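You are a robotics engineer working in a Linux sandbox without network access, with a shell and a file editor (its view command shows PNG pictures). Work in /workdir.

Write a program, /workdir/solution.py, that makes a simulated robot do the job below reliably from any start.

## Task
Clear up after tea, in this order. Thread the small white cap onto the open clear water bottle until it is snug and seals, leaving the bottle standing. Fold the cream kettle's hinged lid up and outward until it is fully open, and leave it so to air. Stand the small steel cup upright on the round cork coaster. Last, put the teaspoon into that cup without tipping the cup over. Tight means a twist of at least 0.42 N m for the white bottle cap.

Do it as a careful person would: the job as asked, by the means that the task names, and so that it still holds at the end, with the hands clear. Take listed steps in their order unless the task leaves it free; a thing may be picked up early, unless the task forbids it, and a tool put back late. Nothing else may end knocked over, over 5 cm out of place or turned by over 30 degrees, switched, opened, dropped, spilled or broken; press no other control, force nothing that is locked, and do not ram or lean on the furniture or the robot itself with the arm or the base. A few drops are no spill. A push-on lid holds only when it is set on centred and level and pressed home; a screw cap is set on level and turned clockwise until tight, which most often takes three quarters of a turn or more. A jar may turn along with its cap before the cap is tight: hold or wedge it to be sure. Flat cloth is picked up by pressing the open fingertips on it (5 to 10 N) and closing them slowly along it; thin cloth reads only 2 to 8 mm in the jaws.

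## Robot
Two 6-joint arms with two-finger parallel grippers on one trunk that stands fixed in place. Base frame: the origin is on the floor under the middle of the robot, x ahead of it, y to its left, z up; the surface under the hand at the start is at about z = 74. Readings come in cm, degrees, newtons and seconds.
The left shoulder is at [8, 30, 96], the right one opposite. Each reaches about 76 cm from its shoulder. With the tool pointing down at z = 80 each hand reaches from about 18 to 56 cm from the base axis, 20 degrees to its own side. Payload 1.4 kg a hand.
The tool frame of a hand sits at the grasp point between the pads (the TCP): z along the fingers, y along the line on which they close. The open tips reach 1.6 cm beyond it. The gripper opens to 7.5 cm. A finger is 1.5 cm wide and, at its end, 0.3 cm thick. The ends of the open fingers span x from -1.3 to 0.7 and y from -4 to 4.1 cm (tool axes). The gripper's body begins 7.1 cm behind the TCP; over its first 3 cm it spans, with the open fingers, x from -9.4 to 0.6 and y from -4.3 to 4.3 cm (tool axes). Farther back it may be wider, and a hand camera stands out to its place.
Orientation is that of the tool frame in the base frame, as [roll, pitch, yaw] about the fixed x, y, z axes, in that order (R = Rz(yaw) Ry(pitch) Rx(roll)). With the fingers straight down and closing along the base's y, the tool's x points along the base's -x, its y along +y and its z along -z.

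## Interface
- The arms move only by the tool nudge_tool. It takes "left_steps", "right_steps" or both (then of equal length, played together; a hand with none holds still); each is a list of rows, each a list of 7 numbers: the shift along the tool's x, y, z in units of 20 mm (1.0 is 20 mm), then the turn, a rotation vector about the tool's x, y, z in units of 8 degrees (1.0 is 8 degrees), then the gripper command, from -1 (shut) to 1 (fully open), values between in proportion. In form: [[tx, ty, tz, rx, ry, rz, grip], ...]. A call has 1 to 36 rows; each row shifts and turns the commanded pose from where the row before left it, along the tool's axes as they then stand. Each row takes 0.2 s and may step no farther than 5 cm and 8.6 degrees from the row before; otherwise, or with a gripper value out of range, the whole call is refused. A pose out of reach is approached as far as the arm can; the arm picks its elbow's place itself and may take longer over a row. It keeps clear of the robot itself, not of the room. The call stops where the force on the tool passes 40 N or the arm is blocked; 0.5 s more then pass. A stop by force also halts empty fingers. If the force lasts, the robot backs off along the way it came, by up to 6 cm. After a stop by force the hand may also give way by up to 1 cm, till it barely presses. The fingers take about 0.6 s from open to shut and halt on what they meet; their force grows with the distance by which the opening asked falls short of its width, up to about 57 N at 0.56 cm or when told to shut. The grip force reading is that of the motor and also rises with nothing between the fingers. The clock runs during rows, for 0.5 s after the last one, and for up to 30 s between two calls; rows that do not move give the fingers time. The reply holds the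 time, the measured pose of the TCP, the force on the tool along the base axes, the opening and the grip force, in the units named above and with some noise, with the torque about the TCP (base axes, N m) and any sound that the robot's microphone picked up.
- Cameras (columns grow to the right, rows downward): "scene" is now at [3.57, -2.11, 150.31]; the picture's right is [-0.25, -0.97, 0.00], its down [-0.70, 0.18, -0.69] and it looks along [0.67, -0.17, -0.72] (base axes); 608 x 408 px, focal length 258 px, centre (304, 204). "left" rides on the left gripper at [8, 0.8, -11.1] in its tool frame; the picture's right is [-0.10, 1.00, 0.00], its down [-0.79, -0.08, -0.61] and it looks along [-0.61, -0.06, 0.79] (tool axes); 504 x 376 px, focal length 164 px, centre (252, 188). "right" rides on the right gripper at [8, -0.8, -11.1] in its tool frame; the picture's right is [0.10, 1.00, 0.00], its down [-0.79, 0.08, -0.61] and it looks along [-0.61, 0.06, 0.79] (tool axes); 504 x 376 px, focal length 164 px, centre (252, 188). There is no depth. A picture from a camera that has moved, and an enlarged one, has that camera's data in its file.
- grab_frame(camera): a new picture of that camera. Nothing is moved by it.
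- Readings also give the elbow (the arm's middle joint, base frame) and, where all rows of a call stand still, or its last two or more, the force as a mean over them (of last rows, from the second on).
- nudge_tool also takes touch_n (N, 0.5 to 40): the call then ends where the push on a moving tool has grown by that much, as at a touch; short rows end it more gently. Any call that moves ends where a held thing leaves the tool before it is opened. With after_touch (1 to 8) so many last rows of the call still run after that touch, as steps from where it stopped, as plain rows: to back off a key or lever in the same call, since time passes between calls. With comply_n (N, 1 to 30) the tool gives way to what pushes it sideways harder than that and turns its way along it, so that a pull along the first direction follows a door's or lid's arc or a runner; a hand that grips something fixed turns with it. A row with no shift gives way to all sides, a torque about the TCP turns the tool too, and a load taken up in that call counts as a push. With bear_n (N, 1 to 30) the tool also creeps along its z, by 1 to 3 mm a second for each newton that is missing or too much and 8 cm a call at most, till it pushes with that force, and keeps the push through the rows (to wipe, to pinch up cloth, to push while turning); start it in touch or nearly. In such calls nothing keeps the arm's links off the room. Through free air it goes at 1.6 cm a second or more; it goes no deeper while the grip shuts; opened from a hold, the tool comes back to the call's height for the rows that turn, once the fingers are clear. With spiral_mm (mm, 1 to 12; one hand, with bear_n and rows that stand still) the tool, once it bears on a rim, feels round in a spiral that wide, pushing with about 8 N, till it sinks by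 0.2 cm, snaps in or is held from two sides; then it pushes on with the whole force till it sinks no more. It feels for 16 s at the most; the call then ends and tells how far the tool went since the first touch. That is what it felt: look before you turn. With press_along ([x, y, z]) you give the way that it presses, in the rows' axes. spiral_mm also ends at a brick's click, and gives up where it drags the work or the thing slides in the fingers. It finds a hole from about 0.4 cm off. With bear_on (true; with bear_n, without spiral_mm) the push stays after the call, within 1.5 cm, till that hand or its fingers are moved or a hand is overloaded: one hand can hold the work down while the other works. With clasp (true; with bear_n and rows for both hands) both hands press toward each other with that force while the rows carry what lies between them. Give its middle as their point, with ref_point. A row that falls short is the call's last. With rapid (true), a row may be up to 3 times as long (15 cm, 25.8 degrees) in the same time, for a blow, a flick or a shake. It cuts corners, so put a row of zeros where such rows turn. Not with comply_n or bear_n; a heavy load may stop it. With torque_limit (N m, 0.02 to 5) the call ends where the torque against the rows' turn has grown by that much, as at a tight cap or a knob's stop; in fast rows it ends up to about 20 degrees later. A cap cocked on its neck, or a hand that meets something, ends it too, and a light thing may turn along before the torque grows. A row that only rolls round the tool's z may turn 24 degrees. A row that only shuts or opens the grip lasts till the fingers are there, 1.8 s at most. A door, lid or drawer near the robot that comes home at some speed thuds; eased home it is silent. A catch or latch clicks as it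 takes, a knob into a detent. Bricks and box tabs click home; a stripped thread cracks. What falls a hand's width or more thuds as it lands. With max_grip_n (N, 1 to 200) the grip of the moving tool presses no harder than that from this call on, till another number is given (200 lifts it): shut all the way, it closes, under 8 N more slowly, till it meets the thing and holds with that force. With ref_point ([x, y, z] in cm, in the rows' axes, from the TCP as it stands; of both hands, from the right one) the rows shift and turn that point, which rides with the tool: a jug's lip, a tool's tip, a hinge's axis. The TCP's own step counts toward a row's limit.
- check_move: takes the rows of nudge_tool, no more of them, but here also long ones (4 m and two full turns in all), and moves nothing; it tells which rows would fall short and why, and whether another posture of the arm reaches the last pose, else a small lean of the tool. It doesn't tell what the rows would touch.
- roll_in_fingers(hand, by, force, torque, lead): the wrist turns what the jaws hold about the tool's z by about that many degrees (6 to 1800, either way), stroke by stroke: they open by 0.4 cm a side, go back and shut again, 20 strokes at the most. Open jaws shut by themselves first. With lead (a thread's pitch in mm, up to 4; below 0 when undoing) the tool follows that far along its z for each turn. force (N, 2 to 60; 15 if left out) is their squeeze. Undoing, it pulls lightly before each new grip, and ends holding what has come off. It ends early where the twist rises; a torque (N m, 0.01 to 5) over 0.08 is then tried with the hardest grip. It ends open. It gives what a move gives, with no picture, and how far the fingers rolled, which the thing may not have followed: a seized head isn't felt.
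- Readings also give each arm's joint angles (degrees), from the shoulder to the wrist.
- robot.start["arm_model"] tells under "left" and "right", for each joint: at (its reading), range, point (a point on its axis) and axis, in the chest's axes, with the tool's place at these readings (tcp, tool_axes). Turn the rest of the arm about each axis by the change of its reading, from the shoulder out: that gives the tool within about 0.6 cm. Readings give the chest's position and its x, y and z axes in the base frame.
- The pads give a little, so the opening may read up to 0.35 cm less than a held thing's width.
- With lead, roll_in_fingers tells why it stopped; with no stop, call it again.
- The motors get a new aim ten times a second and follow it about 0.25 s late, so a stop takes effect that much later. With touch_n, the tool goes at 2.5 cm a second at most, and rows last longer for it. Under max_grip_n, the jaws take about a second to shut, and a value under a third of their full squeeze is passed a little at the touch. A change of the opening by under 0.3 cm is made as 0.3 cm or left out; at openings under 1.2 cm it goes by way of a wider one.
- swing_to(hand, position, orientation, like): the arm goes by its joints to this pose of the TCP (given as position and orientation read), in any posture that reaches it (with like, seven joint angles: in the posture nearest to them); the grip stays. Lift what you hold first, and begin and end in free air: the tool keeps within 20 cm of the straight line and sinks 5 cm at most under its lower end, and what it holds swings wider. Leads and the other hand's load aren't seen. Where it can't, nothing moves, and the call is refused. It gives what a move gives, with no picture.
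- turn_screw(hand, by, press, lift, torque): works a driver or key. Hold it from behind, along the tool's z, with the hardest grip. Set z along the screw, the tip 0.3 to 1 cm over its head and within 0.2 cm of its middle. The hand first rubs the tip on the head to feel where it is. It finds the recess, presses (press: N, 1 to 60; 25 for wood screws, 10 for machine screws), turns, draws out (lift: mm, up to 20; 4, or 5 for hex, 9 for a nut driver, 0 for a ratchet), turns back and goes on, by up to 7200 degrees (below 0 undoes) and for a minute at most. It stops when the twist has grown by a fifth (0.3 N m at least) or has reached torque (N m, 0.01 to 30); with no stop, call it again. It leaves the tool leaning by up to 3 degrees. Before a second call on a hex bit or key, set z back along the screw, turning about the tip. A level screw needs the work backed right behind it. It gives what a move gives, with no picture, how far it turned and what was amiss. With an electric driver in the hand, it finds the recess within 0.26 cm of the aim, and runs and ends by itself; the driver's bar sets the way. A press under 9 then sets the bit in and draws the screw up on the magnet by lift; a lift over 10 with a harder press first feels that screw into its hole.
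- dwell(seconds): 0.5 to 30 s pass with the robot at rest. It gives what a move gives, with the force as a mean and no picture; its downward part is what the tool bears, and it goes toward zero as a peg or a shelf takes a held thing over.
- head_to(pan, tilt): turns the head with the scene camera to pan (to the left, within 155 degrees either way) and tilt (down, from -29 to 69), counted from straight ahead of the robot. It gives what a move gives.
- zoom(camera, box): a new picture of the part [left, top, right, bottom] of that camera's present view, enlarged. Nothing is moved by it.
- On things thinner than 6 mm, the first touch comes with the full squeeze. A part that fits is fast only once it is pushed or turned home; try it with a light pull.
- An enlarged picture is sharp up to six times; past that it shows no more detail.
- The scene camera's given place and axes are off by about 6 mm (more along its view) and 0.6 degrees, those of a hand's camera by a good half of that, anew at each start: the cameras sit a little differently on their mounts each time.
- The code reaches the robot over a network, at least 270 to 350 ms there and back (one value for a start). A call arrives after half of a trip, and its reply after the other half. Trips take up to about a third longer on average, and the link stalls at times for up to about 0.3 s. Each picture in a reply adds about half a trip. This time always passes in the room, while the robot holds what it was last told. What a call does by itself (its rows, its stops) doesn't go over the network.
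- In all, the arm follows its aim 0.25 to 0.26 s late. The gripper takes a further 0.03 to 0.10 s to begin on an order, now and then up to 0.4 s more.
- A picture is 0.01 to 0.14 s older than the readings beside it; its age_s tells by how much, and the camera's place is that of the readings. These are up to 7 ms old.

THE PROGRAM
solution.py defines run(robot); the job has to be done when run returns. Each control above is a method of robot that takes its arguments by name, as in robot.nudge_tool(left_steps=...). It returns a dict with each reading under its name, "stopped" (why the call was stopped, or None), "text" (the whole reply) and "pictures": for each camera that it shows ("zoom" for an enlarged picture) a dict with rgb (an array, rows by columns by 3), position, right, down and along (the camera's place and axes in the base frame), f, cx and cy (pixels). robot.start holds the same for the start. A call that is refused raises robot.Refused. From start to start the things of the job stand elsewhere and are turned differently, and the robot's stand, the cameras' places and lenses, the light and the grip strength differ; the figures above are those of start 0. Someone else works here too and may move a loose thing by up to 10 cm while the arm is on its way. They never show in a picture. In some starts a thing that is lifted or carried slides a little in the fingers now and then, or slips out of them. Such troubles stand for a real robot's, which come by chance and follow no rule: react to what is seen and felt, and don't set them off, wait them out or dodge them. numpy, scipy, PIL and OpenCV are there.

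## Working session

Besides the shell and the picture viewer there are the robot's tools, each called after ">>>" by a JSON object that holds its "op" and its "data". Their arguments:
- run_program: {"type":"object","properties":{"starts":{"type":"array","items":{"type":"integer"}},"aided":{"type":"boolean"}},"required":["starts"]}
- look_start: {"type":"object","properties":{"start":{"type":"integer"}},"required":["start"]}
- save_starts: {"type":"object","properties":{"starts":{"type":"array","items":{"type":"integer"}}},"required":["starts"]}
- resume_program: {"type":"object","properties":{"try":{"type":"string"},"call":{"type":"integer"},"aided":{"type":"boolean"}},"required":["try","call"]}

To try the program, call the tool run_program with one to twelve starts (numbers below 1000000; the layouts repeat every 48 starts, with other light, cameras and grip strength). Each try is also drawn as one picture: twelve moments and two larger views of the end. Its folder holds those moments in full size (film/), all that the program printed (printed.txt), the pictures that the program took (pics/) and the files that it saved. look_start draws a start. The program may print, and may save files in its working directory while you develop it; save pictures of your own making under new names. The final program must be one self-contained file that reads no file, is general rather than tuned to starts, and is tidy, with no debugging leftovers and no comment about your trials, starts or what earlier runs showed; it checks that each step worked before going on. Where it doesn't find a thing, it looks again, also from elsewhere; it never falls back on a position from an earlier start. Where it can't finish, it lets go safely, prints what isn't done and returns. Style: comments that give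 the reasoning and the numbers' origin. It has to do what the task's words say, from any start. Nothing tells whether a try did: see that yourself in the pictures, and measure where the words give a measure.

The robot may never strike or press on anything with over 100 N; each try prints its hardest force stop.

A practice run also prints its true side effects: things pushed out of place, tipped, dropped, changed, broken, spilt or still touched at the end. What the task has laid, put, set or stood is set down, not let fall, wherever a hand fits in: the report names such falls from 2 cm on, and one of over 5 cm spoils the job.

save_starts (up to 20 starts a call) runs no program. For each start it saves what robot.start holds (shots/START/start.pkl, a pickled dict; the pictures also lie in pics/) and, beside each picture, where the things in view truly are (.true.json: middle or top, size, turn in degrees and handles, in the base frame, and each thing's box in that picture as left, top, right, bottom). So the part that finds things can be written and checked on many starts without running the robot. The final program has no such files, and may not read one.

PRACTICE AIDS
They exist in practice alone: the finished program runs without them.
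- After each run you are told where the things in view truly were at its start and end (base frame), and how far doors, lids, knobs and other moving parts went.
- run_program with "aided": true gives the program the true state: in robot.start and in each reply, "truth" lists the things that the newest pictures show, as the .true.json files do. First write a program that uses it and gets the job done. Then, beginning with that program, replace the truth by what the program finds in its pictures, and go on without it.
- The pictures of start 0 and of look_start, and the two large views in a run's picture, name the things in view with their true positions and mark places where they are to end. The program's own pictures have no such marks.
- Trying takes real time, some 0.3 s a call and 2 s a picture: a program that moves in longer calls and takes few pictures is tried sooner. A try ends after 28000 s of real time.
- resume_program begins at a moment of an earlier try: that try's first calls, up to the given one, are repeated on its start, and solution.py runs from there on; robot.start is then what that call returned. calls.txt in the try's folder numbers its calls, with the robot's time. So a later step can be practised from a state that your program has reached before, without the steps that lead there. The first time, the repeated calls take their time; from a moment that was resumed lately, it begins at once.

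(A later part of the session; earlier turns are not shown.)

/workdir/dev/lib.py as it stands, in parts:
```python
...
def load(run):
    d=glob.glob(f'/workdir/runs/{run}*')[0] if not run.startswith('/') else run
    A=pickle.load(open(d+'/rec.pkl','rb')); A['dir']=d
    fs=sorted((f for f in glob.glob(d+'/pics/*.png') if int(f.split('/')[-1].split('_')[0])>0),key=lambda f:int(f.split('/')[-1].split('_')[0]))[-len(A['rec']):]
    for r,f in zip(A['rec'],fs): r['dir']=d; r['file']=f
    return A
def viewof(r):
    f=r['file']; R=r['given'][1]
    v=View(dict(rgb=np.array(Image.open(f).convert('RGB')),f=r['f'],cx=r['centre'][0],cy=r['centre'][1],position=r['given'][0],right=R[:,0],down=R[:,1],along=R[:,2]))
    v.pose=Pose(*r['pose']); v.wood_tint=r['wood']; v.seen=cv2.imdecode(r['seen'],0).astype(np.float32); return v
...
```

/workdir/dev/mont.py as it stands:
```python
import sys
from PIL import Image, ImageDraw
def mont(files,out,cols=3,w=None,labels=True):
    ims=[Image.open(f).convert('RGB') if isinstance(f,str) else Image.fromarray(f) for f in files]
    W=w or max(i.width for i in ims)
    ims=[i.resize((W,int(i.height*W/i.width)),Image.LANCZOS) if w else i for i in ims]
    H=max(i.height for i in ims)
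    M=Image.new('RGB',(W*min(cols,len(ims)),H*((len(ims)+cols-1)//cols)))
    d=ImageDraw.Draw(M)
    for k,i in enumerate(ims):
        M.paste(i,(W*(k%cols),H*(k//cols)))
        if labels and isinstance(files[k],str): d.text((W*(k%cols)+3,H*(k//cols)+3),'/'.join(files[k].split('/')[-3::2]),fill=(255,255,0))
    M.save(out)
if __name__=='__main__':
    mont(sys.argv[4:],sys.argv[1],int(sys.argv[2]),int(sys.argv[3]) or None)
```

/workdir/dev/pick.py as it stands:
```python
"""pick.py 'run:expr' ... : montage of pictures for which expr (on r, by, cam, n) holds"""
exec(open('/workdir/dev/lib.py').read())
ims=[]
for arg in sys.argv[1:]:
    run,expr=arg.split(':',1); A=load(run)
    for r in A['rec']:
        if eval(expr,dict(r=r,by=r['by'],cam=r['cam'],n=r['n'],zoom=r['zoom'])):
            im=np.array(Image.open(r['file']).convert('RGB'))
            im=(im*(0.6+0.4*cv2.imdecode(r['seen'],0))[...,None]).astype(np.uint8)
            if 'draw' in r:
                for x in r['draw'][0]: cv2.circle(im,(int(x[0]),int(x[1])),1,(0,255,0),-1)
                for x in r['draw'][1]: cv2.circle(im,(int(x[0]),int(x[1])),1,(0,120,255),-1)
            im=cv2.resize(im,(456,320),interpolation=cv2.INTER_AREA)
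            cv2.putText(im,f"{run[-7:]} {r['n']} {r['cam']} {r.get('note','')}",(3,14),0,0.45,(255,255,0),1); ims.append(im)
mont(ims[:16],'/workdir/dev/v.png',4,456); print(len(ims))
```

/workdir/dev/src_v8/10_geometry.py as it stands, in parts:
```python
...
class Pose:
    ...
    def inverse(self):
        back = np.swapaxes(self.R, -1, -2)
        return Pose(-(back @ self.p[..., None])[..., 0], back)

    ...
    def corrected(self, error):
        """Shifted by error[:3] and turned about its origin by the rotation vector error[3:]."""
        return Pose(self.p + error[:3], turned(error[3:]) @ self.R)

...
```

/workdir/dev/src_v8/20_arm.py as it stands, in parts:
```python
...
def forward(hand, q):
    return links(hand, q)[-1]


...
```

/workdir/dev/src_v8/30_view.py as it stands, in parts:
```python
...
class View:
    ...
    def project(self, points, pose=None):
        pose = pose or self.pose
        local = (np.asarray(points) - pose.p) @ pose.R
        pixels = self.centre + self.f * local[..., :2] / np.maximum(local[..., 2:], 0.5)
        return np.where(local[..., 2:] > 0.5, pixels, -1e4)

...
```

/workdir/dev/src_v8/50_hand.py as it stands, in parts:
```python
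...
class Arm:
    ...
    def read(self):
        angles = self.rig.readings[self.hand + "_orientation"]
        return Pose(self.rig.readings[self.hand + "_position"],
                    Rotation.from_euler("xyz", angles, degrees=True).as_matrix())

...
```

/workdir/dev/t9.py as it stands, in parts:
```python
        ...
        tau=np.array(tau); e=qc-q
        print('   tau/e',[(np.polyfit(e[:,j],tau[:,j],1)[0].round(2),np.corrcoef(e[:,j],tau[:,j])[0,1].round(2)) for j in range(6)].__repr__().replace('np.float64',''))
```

```bash
cd /workdir; grep "^in hand\|^held\|^SETBACK\|^hold\|^again cap\|^hand sees" runs/039_start18/log.txt | sed 's/np.float64//g' | tr -s ' ' | cut -c1-190; python3 dev/pick.py "039_start18:'see_load' in by"
```

```text
hold 102.0 91.0 12.7 1.48 0.18 cap [-80. 45. 30. -90.]
hand sees bottle [-0.39 0.39 0.25] [0.37 0.04 0. ] 0.72 0.69 water bottle:[54.4, 11.1, 82.9] y-65.0 t0
held bottle [54.57 11.94 74. ] [54.63 11.97 91.9 ] 0.9 0.79 water bottle:[54.4, 11.1, 83.0] y-65.0 t0
again cap left [62.45 17.01 74. ] [62.5 17.05 74. ] 1.0 1.0 white bottle cap:[62.3, 16.0, 74.8] y-180.0 t0
again cap left [62.5 17.05 74. ] [62.21 17. 74. ] 1.0 1.0 white bottle cap:[62.3, 16.0, 74.8] y-180.0 t0
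in hand cap 4.16 [(0.83), (0.81)] 0.72 [-0.01 -0.03 0.01 -0. -0. 0. ] [61.85 16.96 76.27] white bottle cap:[61.5, 16.0, 76.9] y180.0 t2
in hand cap 4.16 [(0.86), (0.61)] 0.72 [ 0.06 -0.07 -0.06 -0. -0. -0. ] [54.49 11.92 93.24] white bottle cap:[54.7, 11.4, 94.0] y-70.0 t1
SETBACK the left hand was held up on its way
in hand cap 4.16 [(0.78), (0.83)] 0.72 [ 0.22 -0.12 -0.36 0. -0. 0. ] [62.05 17.61 77.24] white bottle cap:[61.9, 15.8, 77.9] y179.0 t3
hold 102.0 91.0 12.7 1.49 1.05 cap [-80. 50. 25. -90.]
hand sees bottle [-0.23 0.41 0.13] [-0. -0.06 0. ] 0.71 0.68 water bottle:[54.1, 11.8, 82.9] y-63.0 t0
held bottle [54.27 12.68 74. ] [54.29 12.7 91.9 ] 0.98 0.77 water bottle:[54.1, 11.8, 83.0] y-63.0 t0
again cap left [62.3 16.15 74. ] [62.34 16.46 74. ] 1.0 1.0 white bottle cap:[62.2, 15.2, 74.8] y-180.0 t0
again cap left [62.34 16.46 74. ] [62.09 16.72 74. ] 1.0 1.0 white bottle cap:[62.2, 15.2, 74.8] y-180.0 t0
in hand cap 4.16 [(0.79), (0.76)] 0.67 [-0.07 -0.04 0.08 -0. 0. -0. ] [61.95 16.53 76.64] white bottle cap:[61.8, 15.1, 77.4] y-180.0 t1
in hand cap 4.16 [(0.69), (0.69)] 0.71 [ 0.22 -0.01 0.25 0. -0. 0. ] [54.28 12.62 93.19] white bottle cap:[54.5, 11.7, 94.1] y-75.0 t0
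SETBACK the left hand was held up on its way
in hand cap 4.16 [(0.97), (0.97)] 0.67 [ 0.12 -0.05 -0.25 0. 0. 0. ] [61.77 17.05 77.04] white bottle cap:[61.7, 15.1, 77.8] y180.0 t2
hold 102.0 91.0 12.7 1.35 1.26 cap [-80. 50. 25. -90.]
hand sees bottle [-0.11 0.44 0.25] [-0.12 -0.15 0. ] 0.72 0.69 water bottle:[54.3, 12.0, 82.9] y-63.0 t0
held bottle [54.46 12.84 74. ] [54.5 12.89 91.9 ] 0.98 0.77 water bottle:[54.3, 12.0, 83.0] y-63.0 t0
again cap left [62.45 15.94 74. ] [62.42 16.13 74. ] 1.0 1.0 white bottle cap:[62.3, 15.0, 74.8] y179.0 t0
again cap left [62.42 16.13 74. ] [62.16 16.4 74. ] 1.0 1.0 white bottle cap:[62.3, 15.0, 74.8] y179.0 t0
in hand cap 4.16 [(0.76), (0.73)] 0.67 [-0.06 -0.01 0.13 -0. -0. -0. ] [61.38 16.55 74.75] white bottle cap:[61.1, 15.1, 75.4] y179.0 t3
SETBACK the left hand was held up on its way
in hand cap 4.16 [(0.82), (0.82)] 0.67 [-0.04 -0.01 0.07 -0. 0. -0. ] [61.94 16.19 76.94] white bottle cap:[61.6, 14.7, 77.8] y179.0 t0
hold 102.0 91.0 12.7 1.43 1.41 cap [-80. 50. 25. -90.]
hand sees bottle [-0.2 0.43 0.24] [ 0.14 -0.19 0. ] 0.75 0.7 water bottle:[54.2, 11.9, 82.9] y-62.0 t0
held bottle [54.4 12.76 74. ] [54.48 12.8 91.9 ] 0.98 0.77 water bottle:[54.3, 11.9, 83.0] y-62.0 t0
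again cap left [62.35 15.71 74. ] [62.39 15.93 74. ] 1.0 1.0 white bottle cap:[62.2, 14.8, 74.8] y179.0 t0
again cap left [62.39 15.93 74. ] [62.09 16.21 74. ] 1.0 1.0 white bottle cap:[62.2, 14.8, 74.8] y179.0 t0
in hand cap 4.11 [(0.82), (0.8)] 0.67 [-0.06 0. 0.14 0. 0. 0. ] [60.78 16.48 74.57] white bottle cap:[60.5, 14.6, 75.2] y178.0 t4
in hand cap 4.11 [(0.66), (0.65)] 0.71 [ 0.36 -0.02 0.16 0. -0. 0. ] [54.45 12.65 93.36] white bottle cap:[55.4, 11.7, 94.4] y-77.0 t1
10
```

View /workdir/dev/v.png

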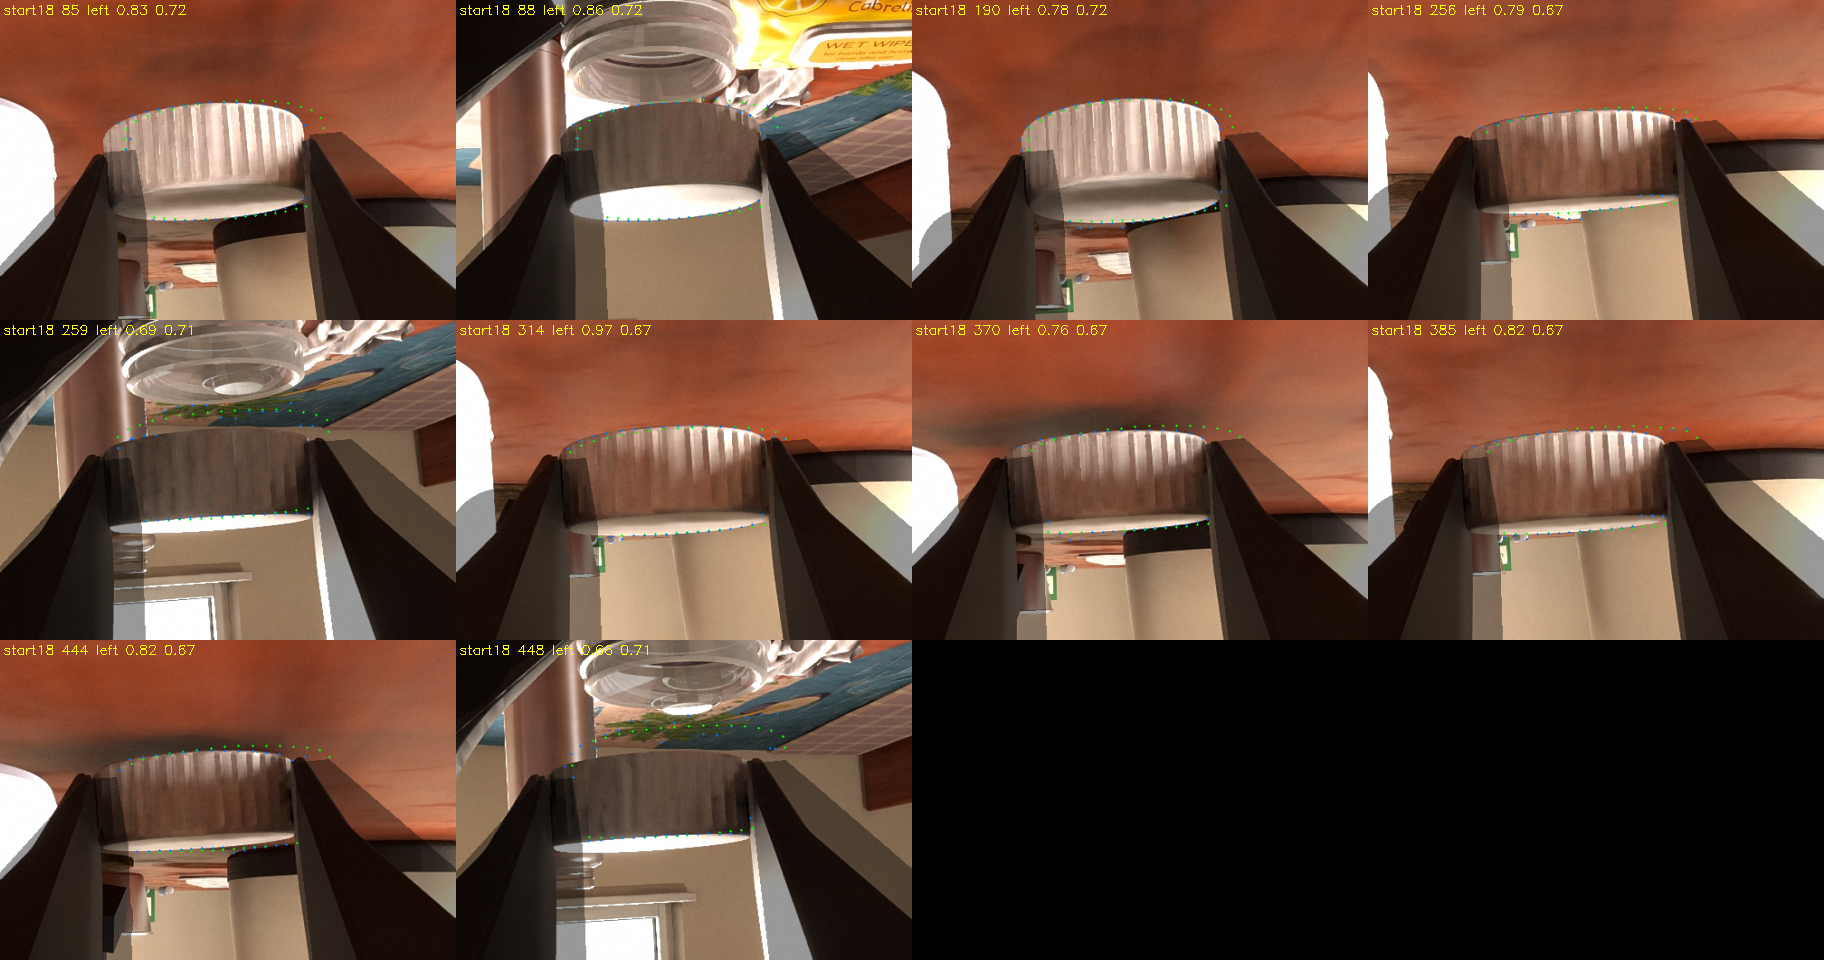

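```bash
cd /workdir && cat > dev/t41.py <<'EOF'
exec(open('/workdir/dev/lib.py').read())
ims=[]
for run in ('039_start18','039_start19','039_start7','034_start21'):
    A=load(run)
    print(run,{h:e[12:].round(2) for h,e in A['errors'].items()},{h:e[:6].round(1) for h,e in A['errors'].items()})
    for hand in ('left','right'):
        r=[r for r in A['rec'] if r['cam']==hand and 'calibrate' in r['by']][3]
        v=viewof(r); q=r['arms'][hand][3]; gap=r['arms'][hand][2]
        e=A['errors'][hand]
        mount=forward(hand,q).inverse()@v.given
        cam=mount.corrected(e[12:])
        S=4
        im=cv2.resize(v.rgb,None,fx=S,fy=S,interpolation=cv2.INTER_CUBIC)
        for c,col in ((mount,(0,128,255)),(cam,(0,255,0))):
            for s in (1,-1):
                for P in ([0.7,gap/2,1.6],[0.7,gap/2+0.3,1.6],[-0.8,gap/2,1.6],[0.7,gap/2,-1]):
                    x=v.project(np.array(P)*[1,s,1],c)*S; cv2.circle(im,(int(x[0]),int(x[1])),2,col,-1)
        ims.append(im[170*S:250*S,180*S:330*S])
mont(ims,'/workdir/dev/v.png',2,600)
EOF
python3 dev/t41.py
```

```text
039_start18 {'left': array([ 0.55, -0.36, -0.52,  0.03, -0.21,  0.12]), 'right': array([ 0.23, -0.04, -0.81,  0.04,  0.49,  0.04])} {'left': array([ 0.8,  3.4, -0.6,  2.8, -0. ,  0.4]), 'right': array([ 0.3, -0.1,  0. , -2.8, -1.6,  1.9])}
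039_start19 {'left': array([-0.03, -0.31,  0.06, -0.19,  0.39,  0.12]), 'right': array([-0.63,  0.1 , -0.11,  0.2 ,  0.42, -0.01])} {'left': array([ 0.6,  1.7, -0.3,  0.3,  1.9,  1.9]), 'right': array([-0.4,  0.3,  0.4, -2.5, -0.9,  0.3])}
039_start7 {'left': array([ 0.3 , -0.54, -0.63, -0.  ,  0.4 ,  0.18]), 'right': array([-0.39,  0.14,  0.1 ,  0.13,  0.05, -0.03])} {'left': array([ 0.6,  1. , -0.3,  1.7,  1.9,  1.2]), 'right': array([ 0.4,  0.4,  0.9,  2.4,  0.6, -0. ])}
034_start21 {'left': array([-0.39, -0.35,  0.17, -0.05,  0.26,  0.06]), 'right': array([ 0.01,  0.38,  0.52, -0.18,  0.19, -0.07])} {'left': array([ 0.5,  0.4, -0.3,  2.2,  1.4, -2.6]), 'right': array([-0.3,  1.4, -0.8, -1.3,  0.6,  3.3])}
```

View /workdir/dev/v.png

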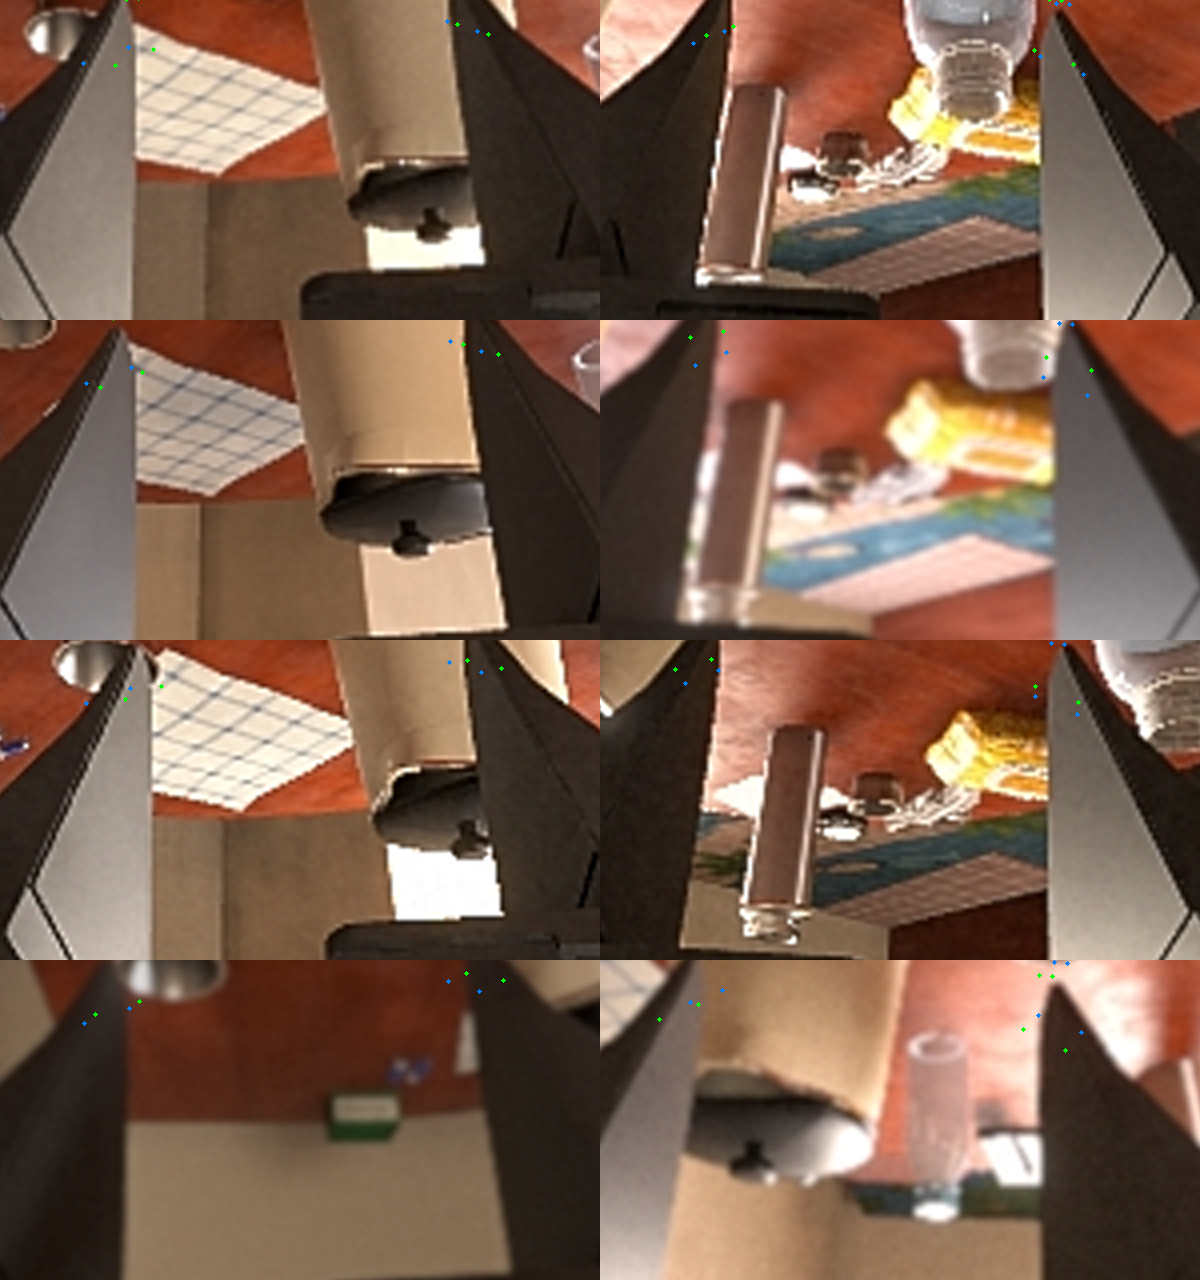

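```bash
cd /workdir && wc -l dev/src/*.py && cat dev/build.sh && cat dev/sum.sh
```

```text
   15 dev/src/00_head.py
  125 dev/src/10_geometry.py
   96 dev/src/20_arm.py
  155 dev/src/30_view.py
  183 dev/src/40_things.py
  297 dev/src/50_hand.py
  118 dev/src/60_rig.py
   83 dev/src/65_find.py
  109 dev/src/68_carry.py
  223 dev/src/70_bottle.py
  163 dev/src/75_kettle.py
  120 dev/src/80_cup.py
   65 dev/src/85_run.py
   52 dev/src/90_debug.py
 1804 total
#!/bin/bash
# build.sh final | build.sh extra.py...
cd /workdir
if [ "$1" = final ]; then cat dev/src/[0-8]*.py | grep -v '^ *log(' | grep -v '# dev$' > solution.py; else cat dev/src/*.py "$@" > solution.py; fi
python3 -m py_compile solution.py && wc -l solution.py
#!/bin/bash
# sum.sh RUNPREFIX : one compact block per start
for d in /workdir/runs/$1*; do f=$d/log.txt; echo "== $(basename $d)"
grep -h "^hold\|^cap \|^hand sees\|^seat" $f | sed 's/water bottle:.*//' | tr '\n' '|' | tr -s ' '; echo
grep -h "^stroke" $f | awk '{printf "%s/%s ", $3*-$2, $4}'; grep -h "^tug" $f | tail -1 | cut -c1-30 | tr '\n' ' '; grep -h "^lid" $f | awk '{printf "L%s/%s ", $2, $3}'; echo
grep -h "^SETBACK\|plan " $f | tr '\n' '|' | cut -c1-700; echo
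done
```

```bash
cd /workdir && cat dev/src/00_head.py dev/src/10_geometry.py dev/src/20_arm.py
```

```text
"""Clear up after tea: cap the bottle, open the kettle, cup on coaster, spoon in cup.

Lengths are in cm in the base frame; angles are in degrees unless a line says otherwise.
"""
from collections import namedtuple
from contextlib import suppress
from functools import cached_property

import cv2
import numpy as np
from scipy.optimize import least_squares
from scipy.sparse.csgraph import dijkstra
from scipy.spatial.distance import cdist
from scipy.spatial.transform import Rotation


# ---------------------------------------------------------------------------- geometry

TABLE = 74.0
UP = np.array([0.0, 0.0, 1.0])
SIDE = {"left": 1.0, "right": -1.0}
OTHER = {"left": "right", "right": "left"}


def about(axis, angle):
    """Rotation matrices about coordinate axis 0, 1 or 2; angle may be an array."""
    angle = np.radians(angle)
    i, j = (axis + 1) % 3, (axis + 2) % 3
    R = np.zeros(np.shape(angle) + (3, 3))
    R[..., axis, axis] = 1
    R[..., i, i] = R[..., j, j] = np.cos(angle)
    R[..., j, i] = np.sin(angle)
    R[..., i, j] = -np.sin(angle)
    return R


def turned(vector):
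    """Rotation matrix of a rotation vector."""
    return Rotation.from_rotvec(vector, degrees=True).as_matrix()


def turn_of(R):
    """Rotation vector of a rotation matrix."""
    return Rotation.from_matrix(R).as_rotvec(degrees=True)


def aim(heading, lean=0.0, bank=0.0):
    """Tool axes with the fingers down, tipped toward `heading` by `lean` and sideways by `bank`.

    Without bank the jaws close along a level line, across the heading.
    """
    return about(2, heading) @ about(0, bank) @ about(1, 180 - np.asarray(lean, float))


def level(heading):
    """Level unit vectors that point along the headings."""
    return about(2, heading)[..., 0]


def bearing(vector):
    return np.degrees(np.arctan2(vector[..., 1], vector[..., 0]))


def heading_of(R):
    """The heading of tool axes, whatever their lean."""
    return wrap(bearing(R[..., 1]) - 90)


def wrap(angle):
    return (angle + 180) % 360 - 180


def ramp(value, zero, one):
    """0 at `zero`, 1 at `one`, straight in between."""
    return np.clip((value - zero) / (one - zero), 0, 1)


def grid(*values):
    """All combinations of the values, as one flat array for each."""
    return [v.ravel().astype(float) for v in np.meshgrid(*values, indexing="ij")]


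class Pose:
    """A frame (or an array of frames): origin p and axes R."""

    def __init__(self, p, R):
        self.p, self.R = np.asarray(p, float), np.asarray(R, float)

    def __matmul__(self, other):
        return Pose(self.at(other.p), self.R @ other.R)

    def __getitem__(self, index):
        return Pose(np.broadcast_to(self.p, self.R.shape[:-1])[index], self.R[index])

    def at(self, local):
        """Where a point given in this frame lies."""
        return self.p + (self.R @ np.asarray(local, float)[..., None])[..., 0]

    def inverse(self):
        back = np.swapaxes(self.R, -1, -2)
        return Pose(-(back @ self.p[..., None])[..., 0], back)

    def shifted(self, by):
        return Pose(self.p + by, self.R)

    def corrected(self, error):
        """Shifted by error[:3] and turned about its origin by the rotation vector error[3:]."""
        return Pose(self.p + error[:3], turned(error[3:]) @ self.R)

    def error_to(self, other):
        return np.r_[other.p - self.p, turn_of(other.R @ self.R.T)]

    def distance(self, other, per_degree=0.1):
        error = self.error_to(other)
        return max(np.linalg.norm(error[:3]), per_degree * np.linalg.norm(error[3:]))

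    def swung(self, pivot, R):
        """Turned by R about the point `pivot`."""
        return Pose(pivot + (R @ (self.p - pivot)[..., None])[..., 0], R @ self.R)


def placing(local, point, R):
    """The pose with axes R that puts its own point `local` on `point`."""
    return Pose(point - R @ np.asarray(local, float), R)


def between_poses(poses, step, turn):
    """The poses with as many more between them as keep each step within `step` cm and `turn` degrees."""
    path = [poses[0]]
    for here, there in zip(poses, poses[1:]):
        count = max(1, int(np.ceil(here.distance(there, step / turn) / step)))
        path += [here.corrected(here.error_to(there) * k / count) for k in range(1, count + 1)]
    return path


def on_table(camera, rays):
    """Where rays, given in a camera's axes, meet the table."""
    rays = rays @ camera.R.T
    return camera.p + rays * (TABLE - camera.p[2]) / np.minimum(rays[..., 2:], -1e-3)


# ---------------------------------------------------------------------------- arm model

# Link lengths and joint ranges as in robot.start["arm_model"]. The joints used here are heading,
# shoulder, elbow, wrist pitch, wrist yaw (0 is straight) and roll.
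ARM_BASE = {hand: np.array([6.0, 30.0 * side, 96.0]) for hand, side in SIDE.items()}
SHOULDER, UPPER_ARM, WRIST = 2.0, 26.4, 7.4
FOREARM = np.array([-6.0, 0.0, 24.5])
HAND = np.array([4.4, 0.0, 16.6])
ELBOW_STRAIGHT = np.degrees(np.arctan2(-FOREARM[0], FOREARM[2]))
JOINT_LOW = np.array([-140, -88, ELBOW_STRAIGHT + 8, -88, -88, -118])  # a straight arm is slow to come to rest
JOINT_HIGH = np.array([140, 118, 175, 88, 88, 118])
OPEN = 7.5


def links(hand, q):
    """Shoulder, elbow, wrist pitch point, wrist yaw frame and tool frame at the joint angles q."""
    q = np.asarray(q, float)
    plane = about(2, q[..., 0])
    shoulder = ARM_BASE[hand] + SHOULDER * plane[..., 0]
    elbow = shoulder + UPPER_ARM * (plane @ about(1, q[..., 1]))[..., 2]
    wrist = elbow + plane @ about(1, q[..., 1] + q[..., 2]) @ FOREARM
    R = plane @ about(1, q[..., 1] + q[..., 2] + q[..., 3])
    yaw = Pose(wrist + WRIST * R[..., 2], R)
    R = R @ about(0, q[..., 4]) @ about(2, q[..., 5])
    return shoulder, elbow, wrist, yaw, Pose(yaw.p + R @ HAND, R)


def forward(hand, q):
    return links(hand, q)[-1]


def inverse(hand, tool):
    """Joint angles (elbow up) for tool poses. Out of reach, the elbow angle leaves its range."""
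    centre = tool.p - tool.R @ HAND - ARM_BASE[hand]
    heading = bearing(centre)
    M = about(2, -heading) @ tool.R
    pitch = np.arctan2(M[..., 0, 2], M[..., 2, 2]) % (2 * np.pi)
    out = np.hypot(centre[..., 0], centre[..., 1]) - SHOULDER - WRIST * np.sin(pitch)
    up = centre[..., 2] - WRIST * np.cos(pitch)
    fore = np.linalg.norm(FOREARM)
    cosine = (out ** 2 + up ** 2 - UPPER_ARM ** 2 - fore ** 2) / (2 * UPPER_ARM * fore)
    bend = np.sign(1 - cosine) * np.arccos(np.clip(1 - np.abs(1 - cosine), -1, 1))
    shoulder = np.degrees(np.arctan2(out, up) - np.arctan2(fore * np.sin(bend), UPPER_ARM + fore * np.cos(bend)))
    elbow = np.degrees(bend) + ELBOW_STRAIGHT
    return np.stack([heading, shoulder, elbow, np.degrees(pitch) - shoulder - elbow,
                     -np.degrees(np.arcsin(np.clip(M[..., 1, 2], -1, 1))),
                     np.degrees(np.arctan2(M[..., 1, 0], M[..., 1, 1]))], -1)


def slack(q):
    """Degrees left to the nearest end of a joint's range."""
    return np.minimum(q - JOINT_LOW, JOINT_HIGH - q).min(-1)


# The hand as balls (x, y, z, radius in tool axes), from the given outline and from side views.
# A finger's y counts outward from its pad.
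FINGER_BALLS = np.array([[-0.3, 0.2, 0.9, 0.7], [-0.5, 0.5, -0.6, 1.0], [-1.2, 0.9, -2.4, 1.5],
                         [-2.3, 1.4, -4.8, 2.2], [-1.6, 1.6, -7.8, 2.2], [-6.4, 1.2, -8.4, 2.4]])
FINGER_COUNT = 8  # the first so many of an arm's balls are the fingers proper
PALM_BALLS = np.array([[-2.2, 0, -9.0, 3.0], [-6.6, 0, -9.0, 3.0], [-4.4, 0, -12.5, 3.3], [-4.4, 0, -16.6, 3.5],
                       [1.0, 0, -12.5, 1.3], [3.5, 0, -12.3, 1.3], [6.0, 0, -12.1, 1.3], [8.6, 0, -11.9, 2.1]])


def arm_balls(hand, q, gap, load=None):
    """Middles and radii of balls that cover an arm; `load` adds balls that ride with the tool."""
    shoulder, elbow, wrist, yaw, tool = links(hand, q)
    finger = FINGER_BALLS + [0, gap / 2, 0, 0]
    fingers = np.stack([finger, finger * [1, -1, 1, 1]], 1).reshape(-1, 4)
    riding = np.vstack([fingers, PALM_BALLS] + ([] if load is None else [load]))
    along = [wrist + (elbow - wrist) * t for t in (0, 0.2, 0.4, 0.6, 0.8, 1)]
    along += [elbow + (shoulder - elbow) * t for t in (0.25, 0.5, 0.75)]
    along += [yaw.at([-6.3, 0, 0]), yaw.at([-5.5, 0, -4.0])]  # the wrist yaw motor
    along += [wrist - 18.5 * (about(2, q[..., 0]) @ about(1, q[..., 1] + q[..., 2]))[..., 2]]  # the forearm's crook
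    radii = [4.3, 4, 4, 4, 4.5, 5.5, 4.5, 4.5, 4.5, 4.0, 3.5, 5.5]
    middles = tool.p[..., None, :] + riding[:, :3] @ np.swapaxes(tool.R, -1, -2)
    return np.concatenate([middles, np.stack(along, -2)], -2), np.r_[riding[:, 3], radii]


def gap_to_posts(points, posts):
    """Distance from each point to the nearest of some upright cylinders (x, y, radius, top)."""
    x, y, radius, top = np.transpose(posts)
    aside = np.hypot(points[..., :1] - x, points[..., 1:2] - y) - radius
    above = points[..., 2:] - top
    return (np.hypot(np.maximum(aside, 0), np.maximum(above, 0)) + np.minimum(np.maximum(aside, above), 0)).min(-1)


def gap_to_trunk(points):
    """Distance from each point to the beam that carries the arms; check_move shows where that ends."""
    beyond = points[..., [0, 2]] - [16.0, 87.5]
    return np.linalg.norm(np.maximum(beyond, 0), axis=-1) + np.minimum(beyond.max(-1), 0)


def gap_to_balls(points, middles, radii):
    """Distance from each point to an arm, less 1 cm: the robot refuses to come very near itself."""
    return (cdist(points.reshape(-1, 3), middles) - radii).min(-1).reshape(points.shape[:-1]) - 1.0
```

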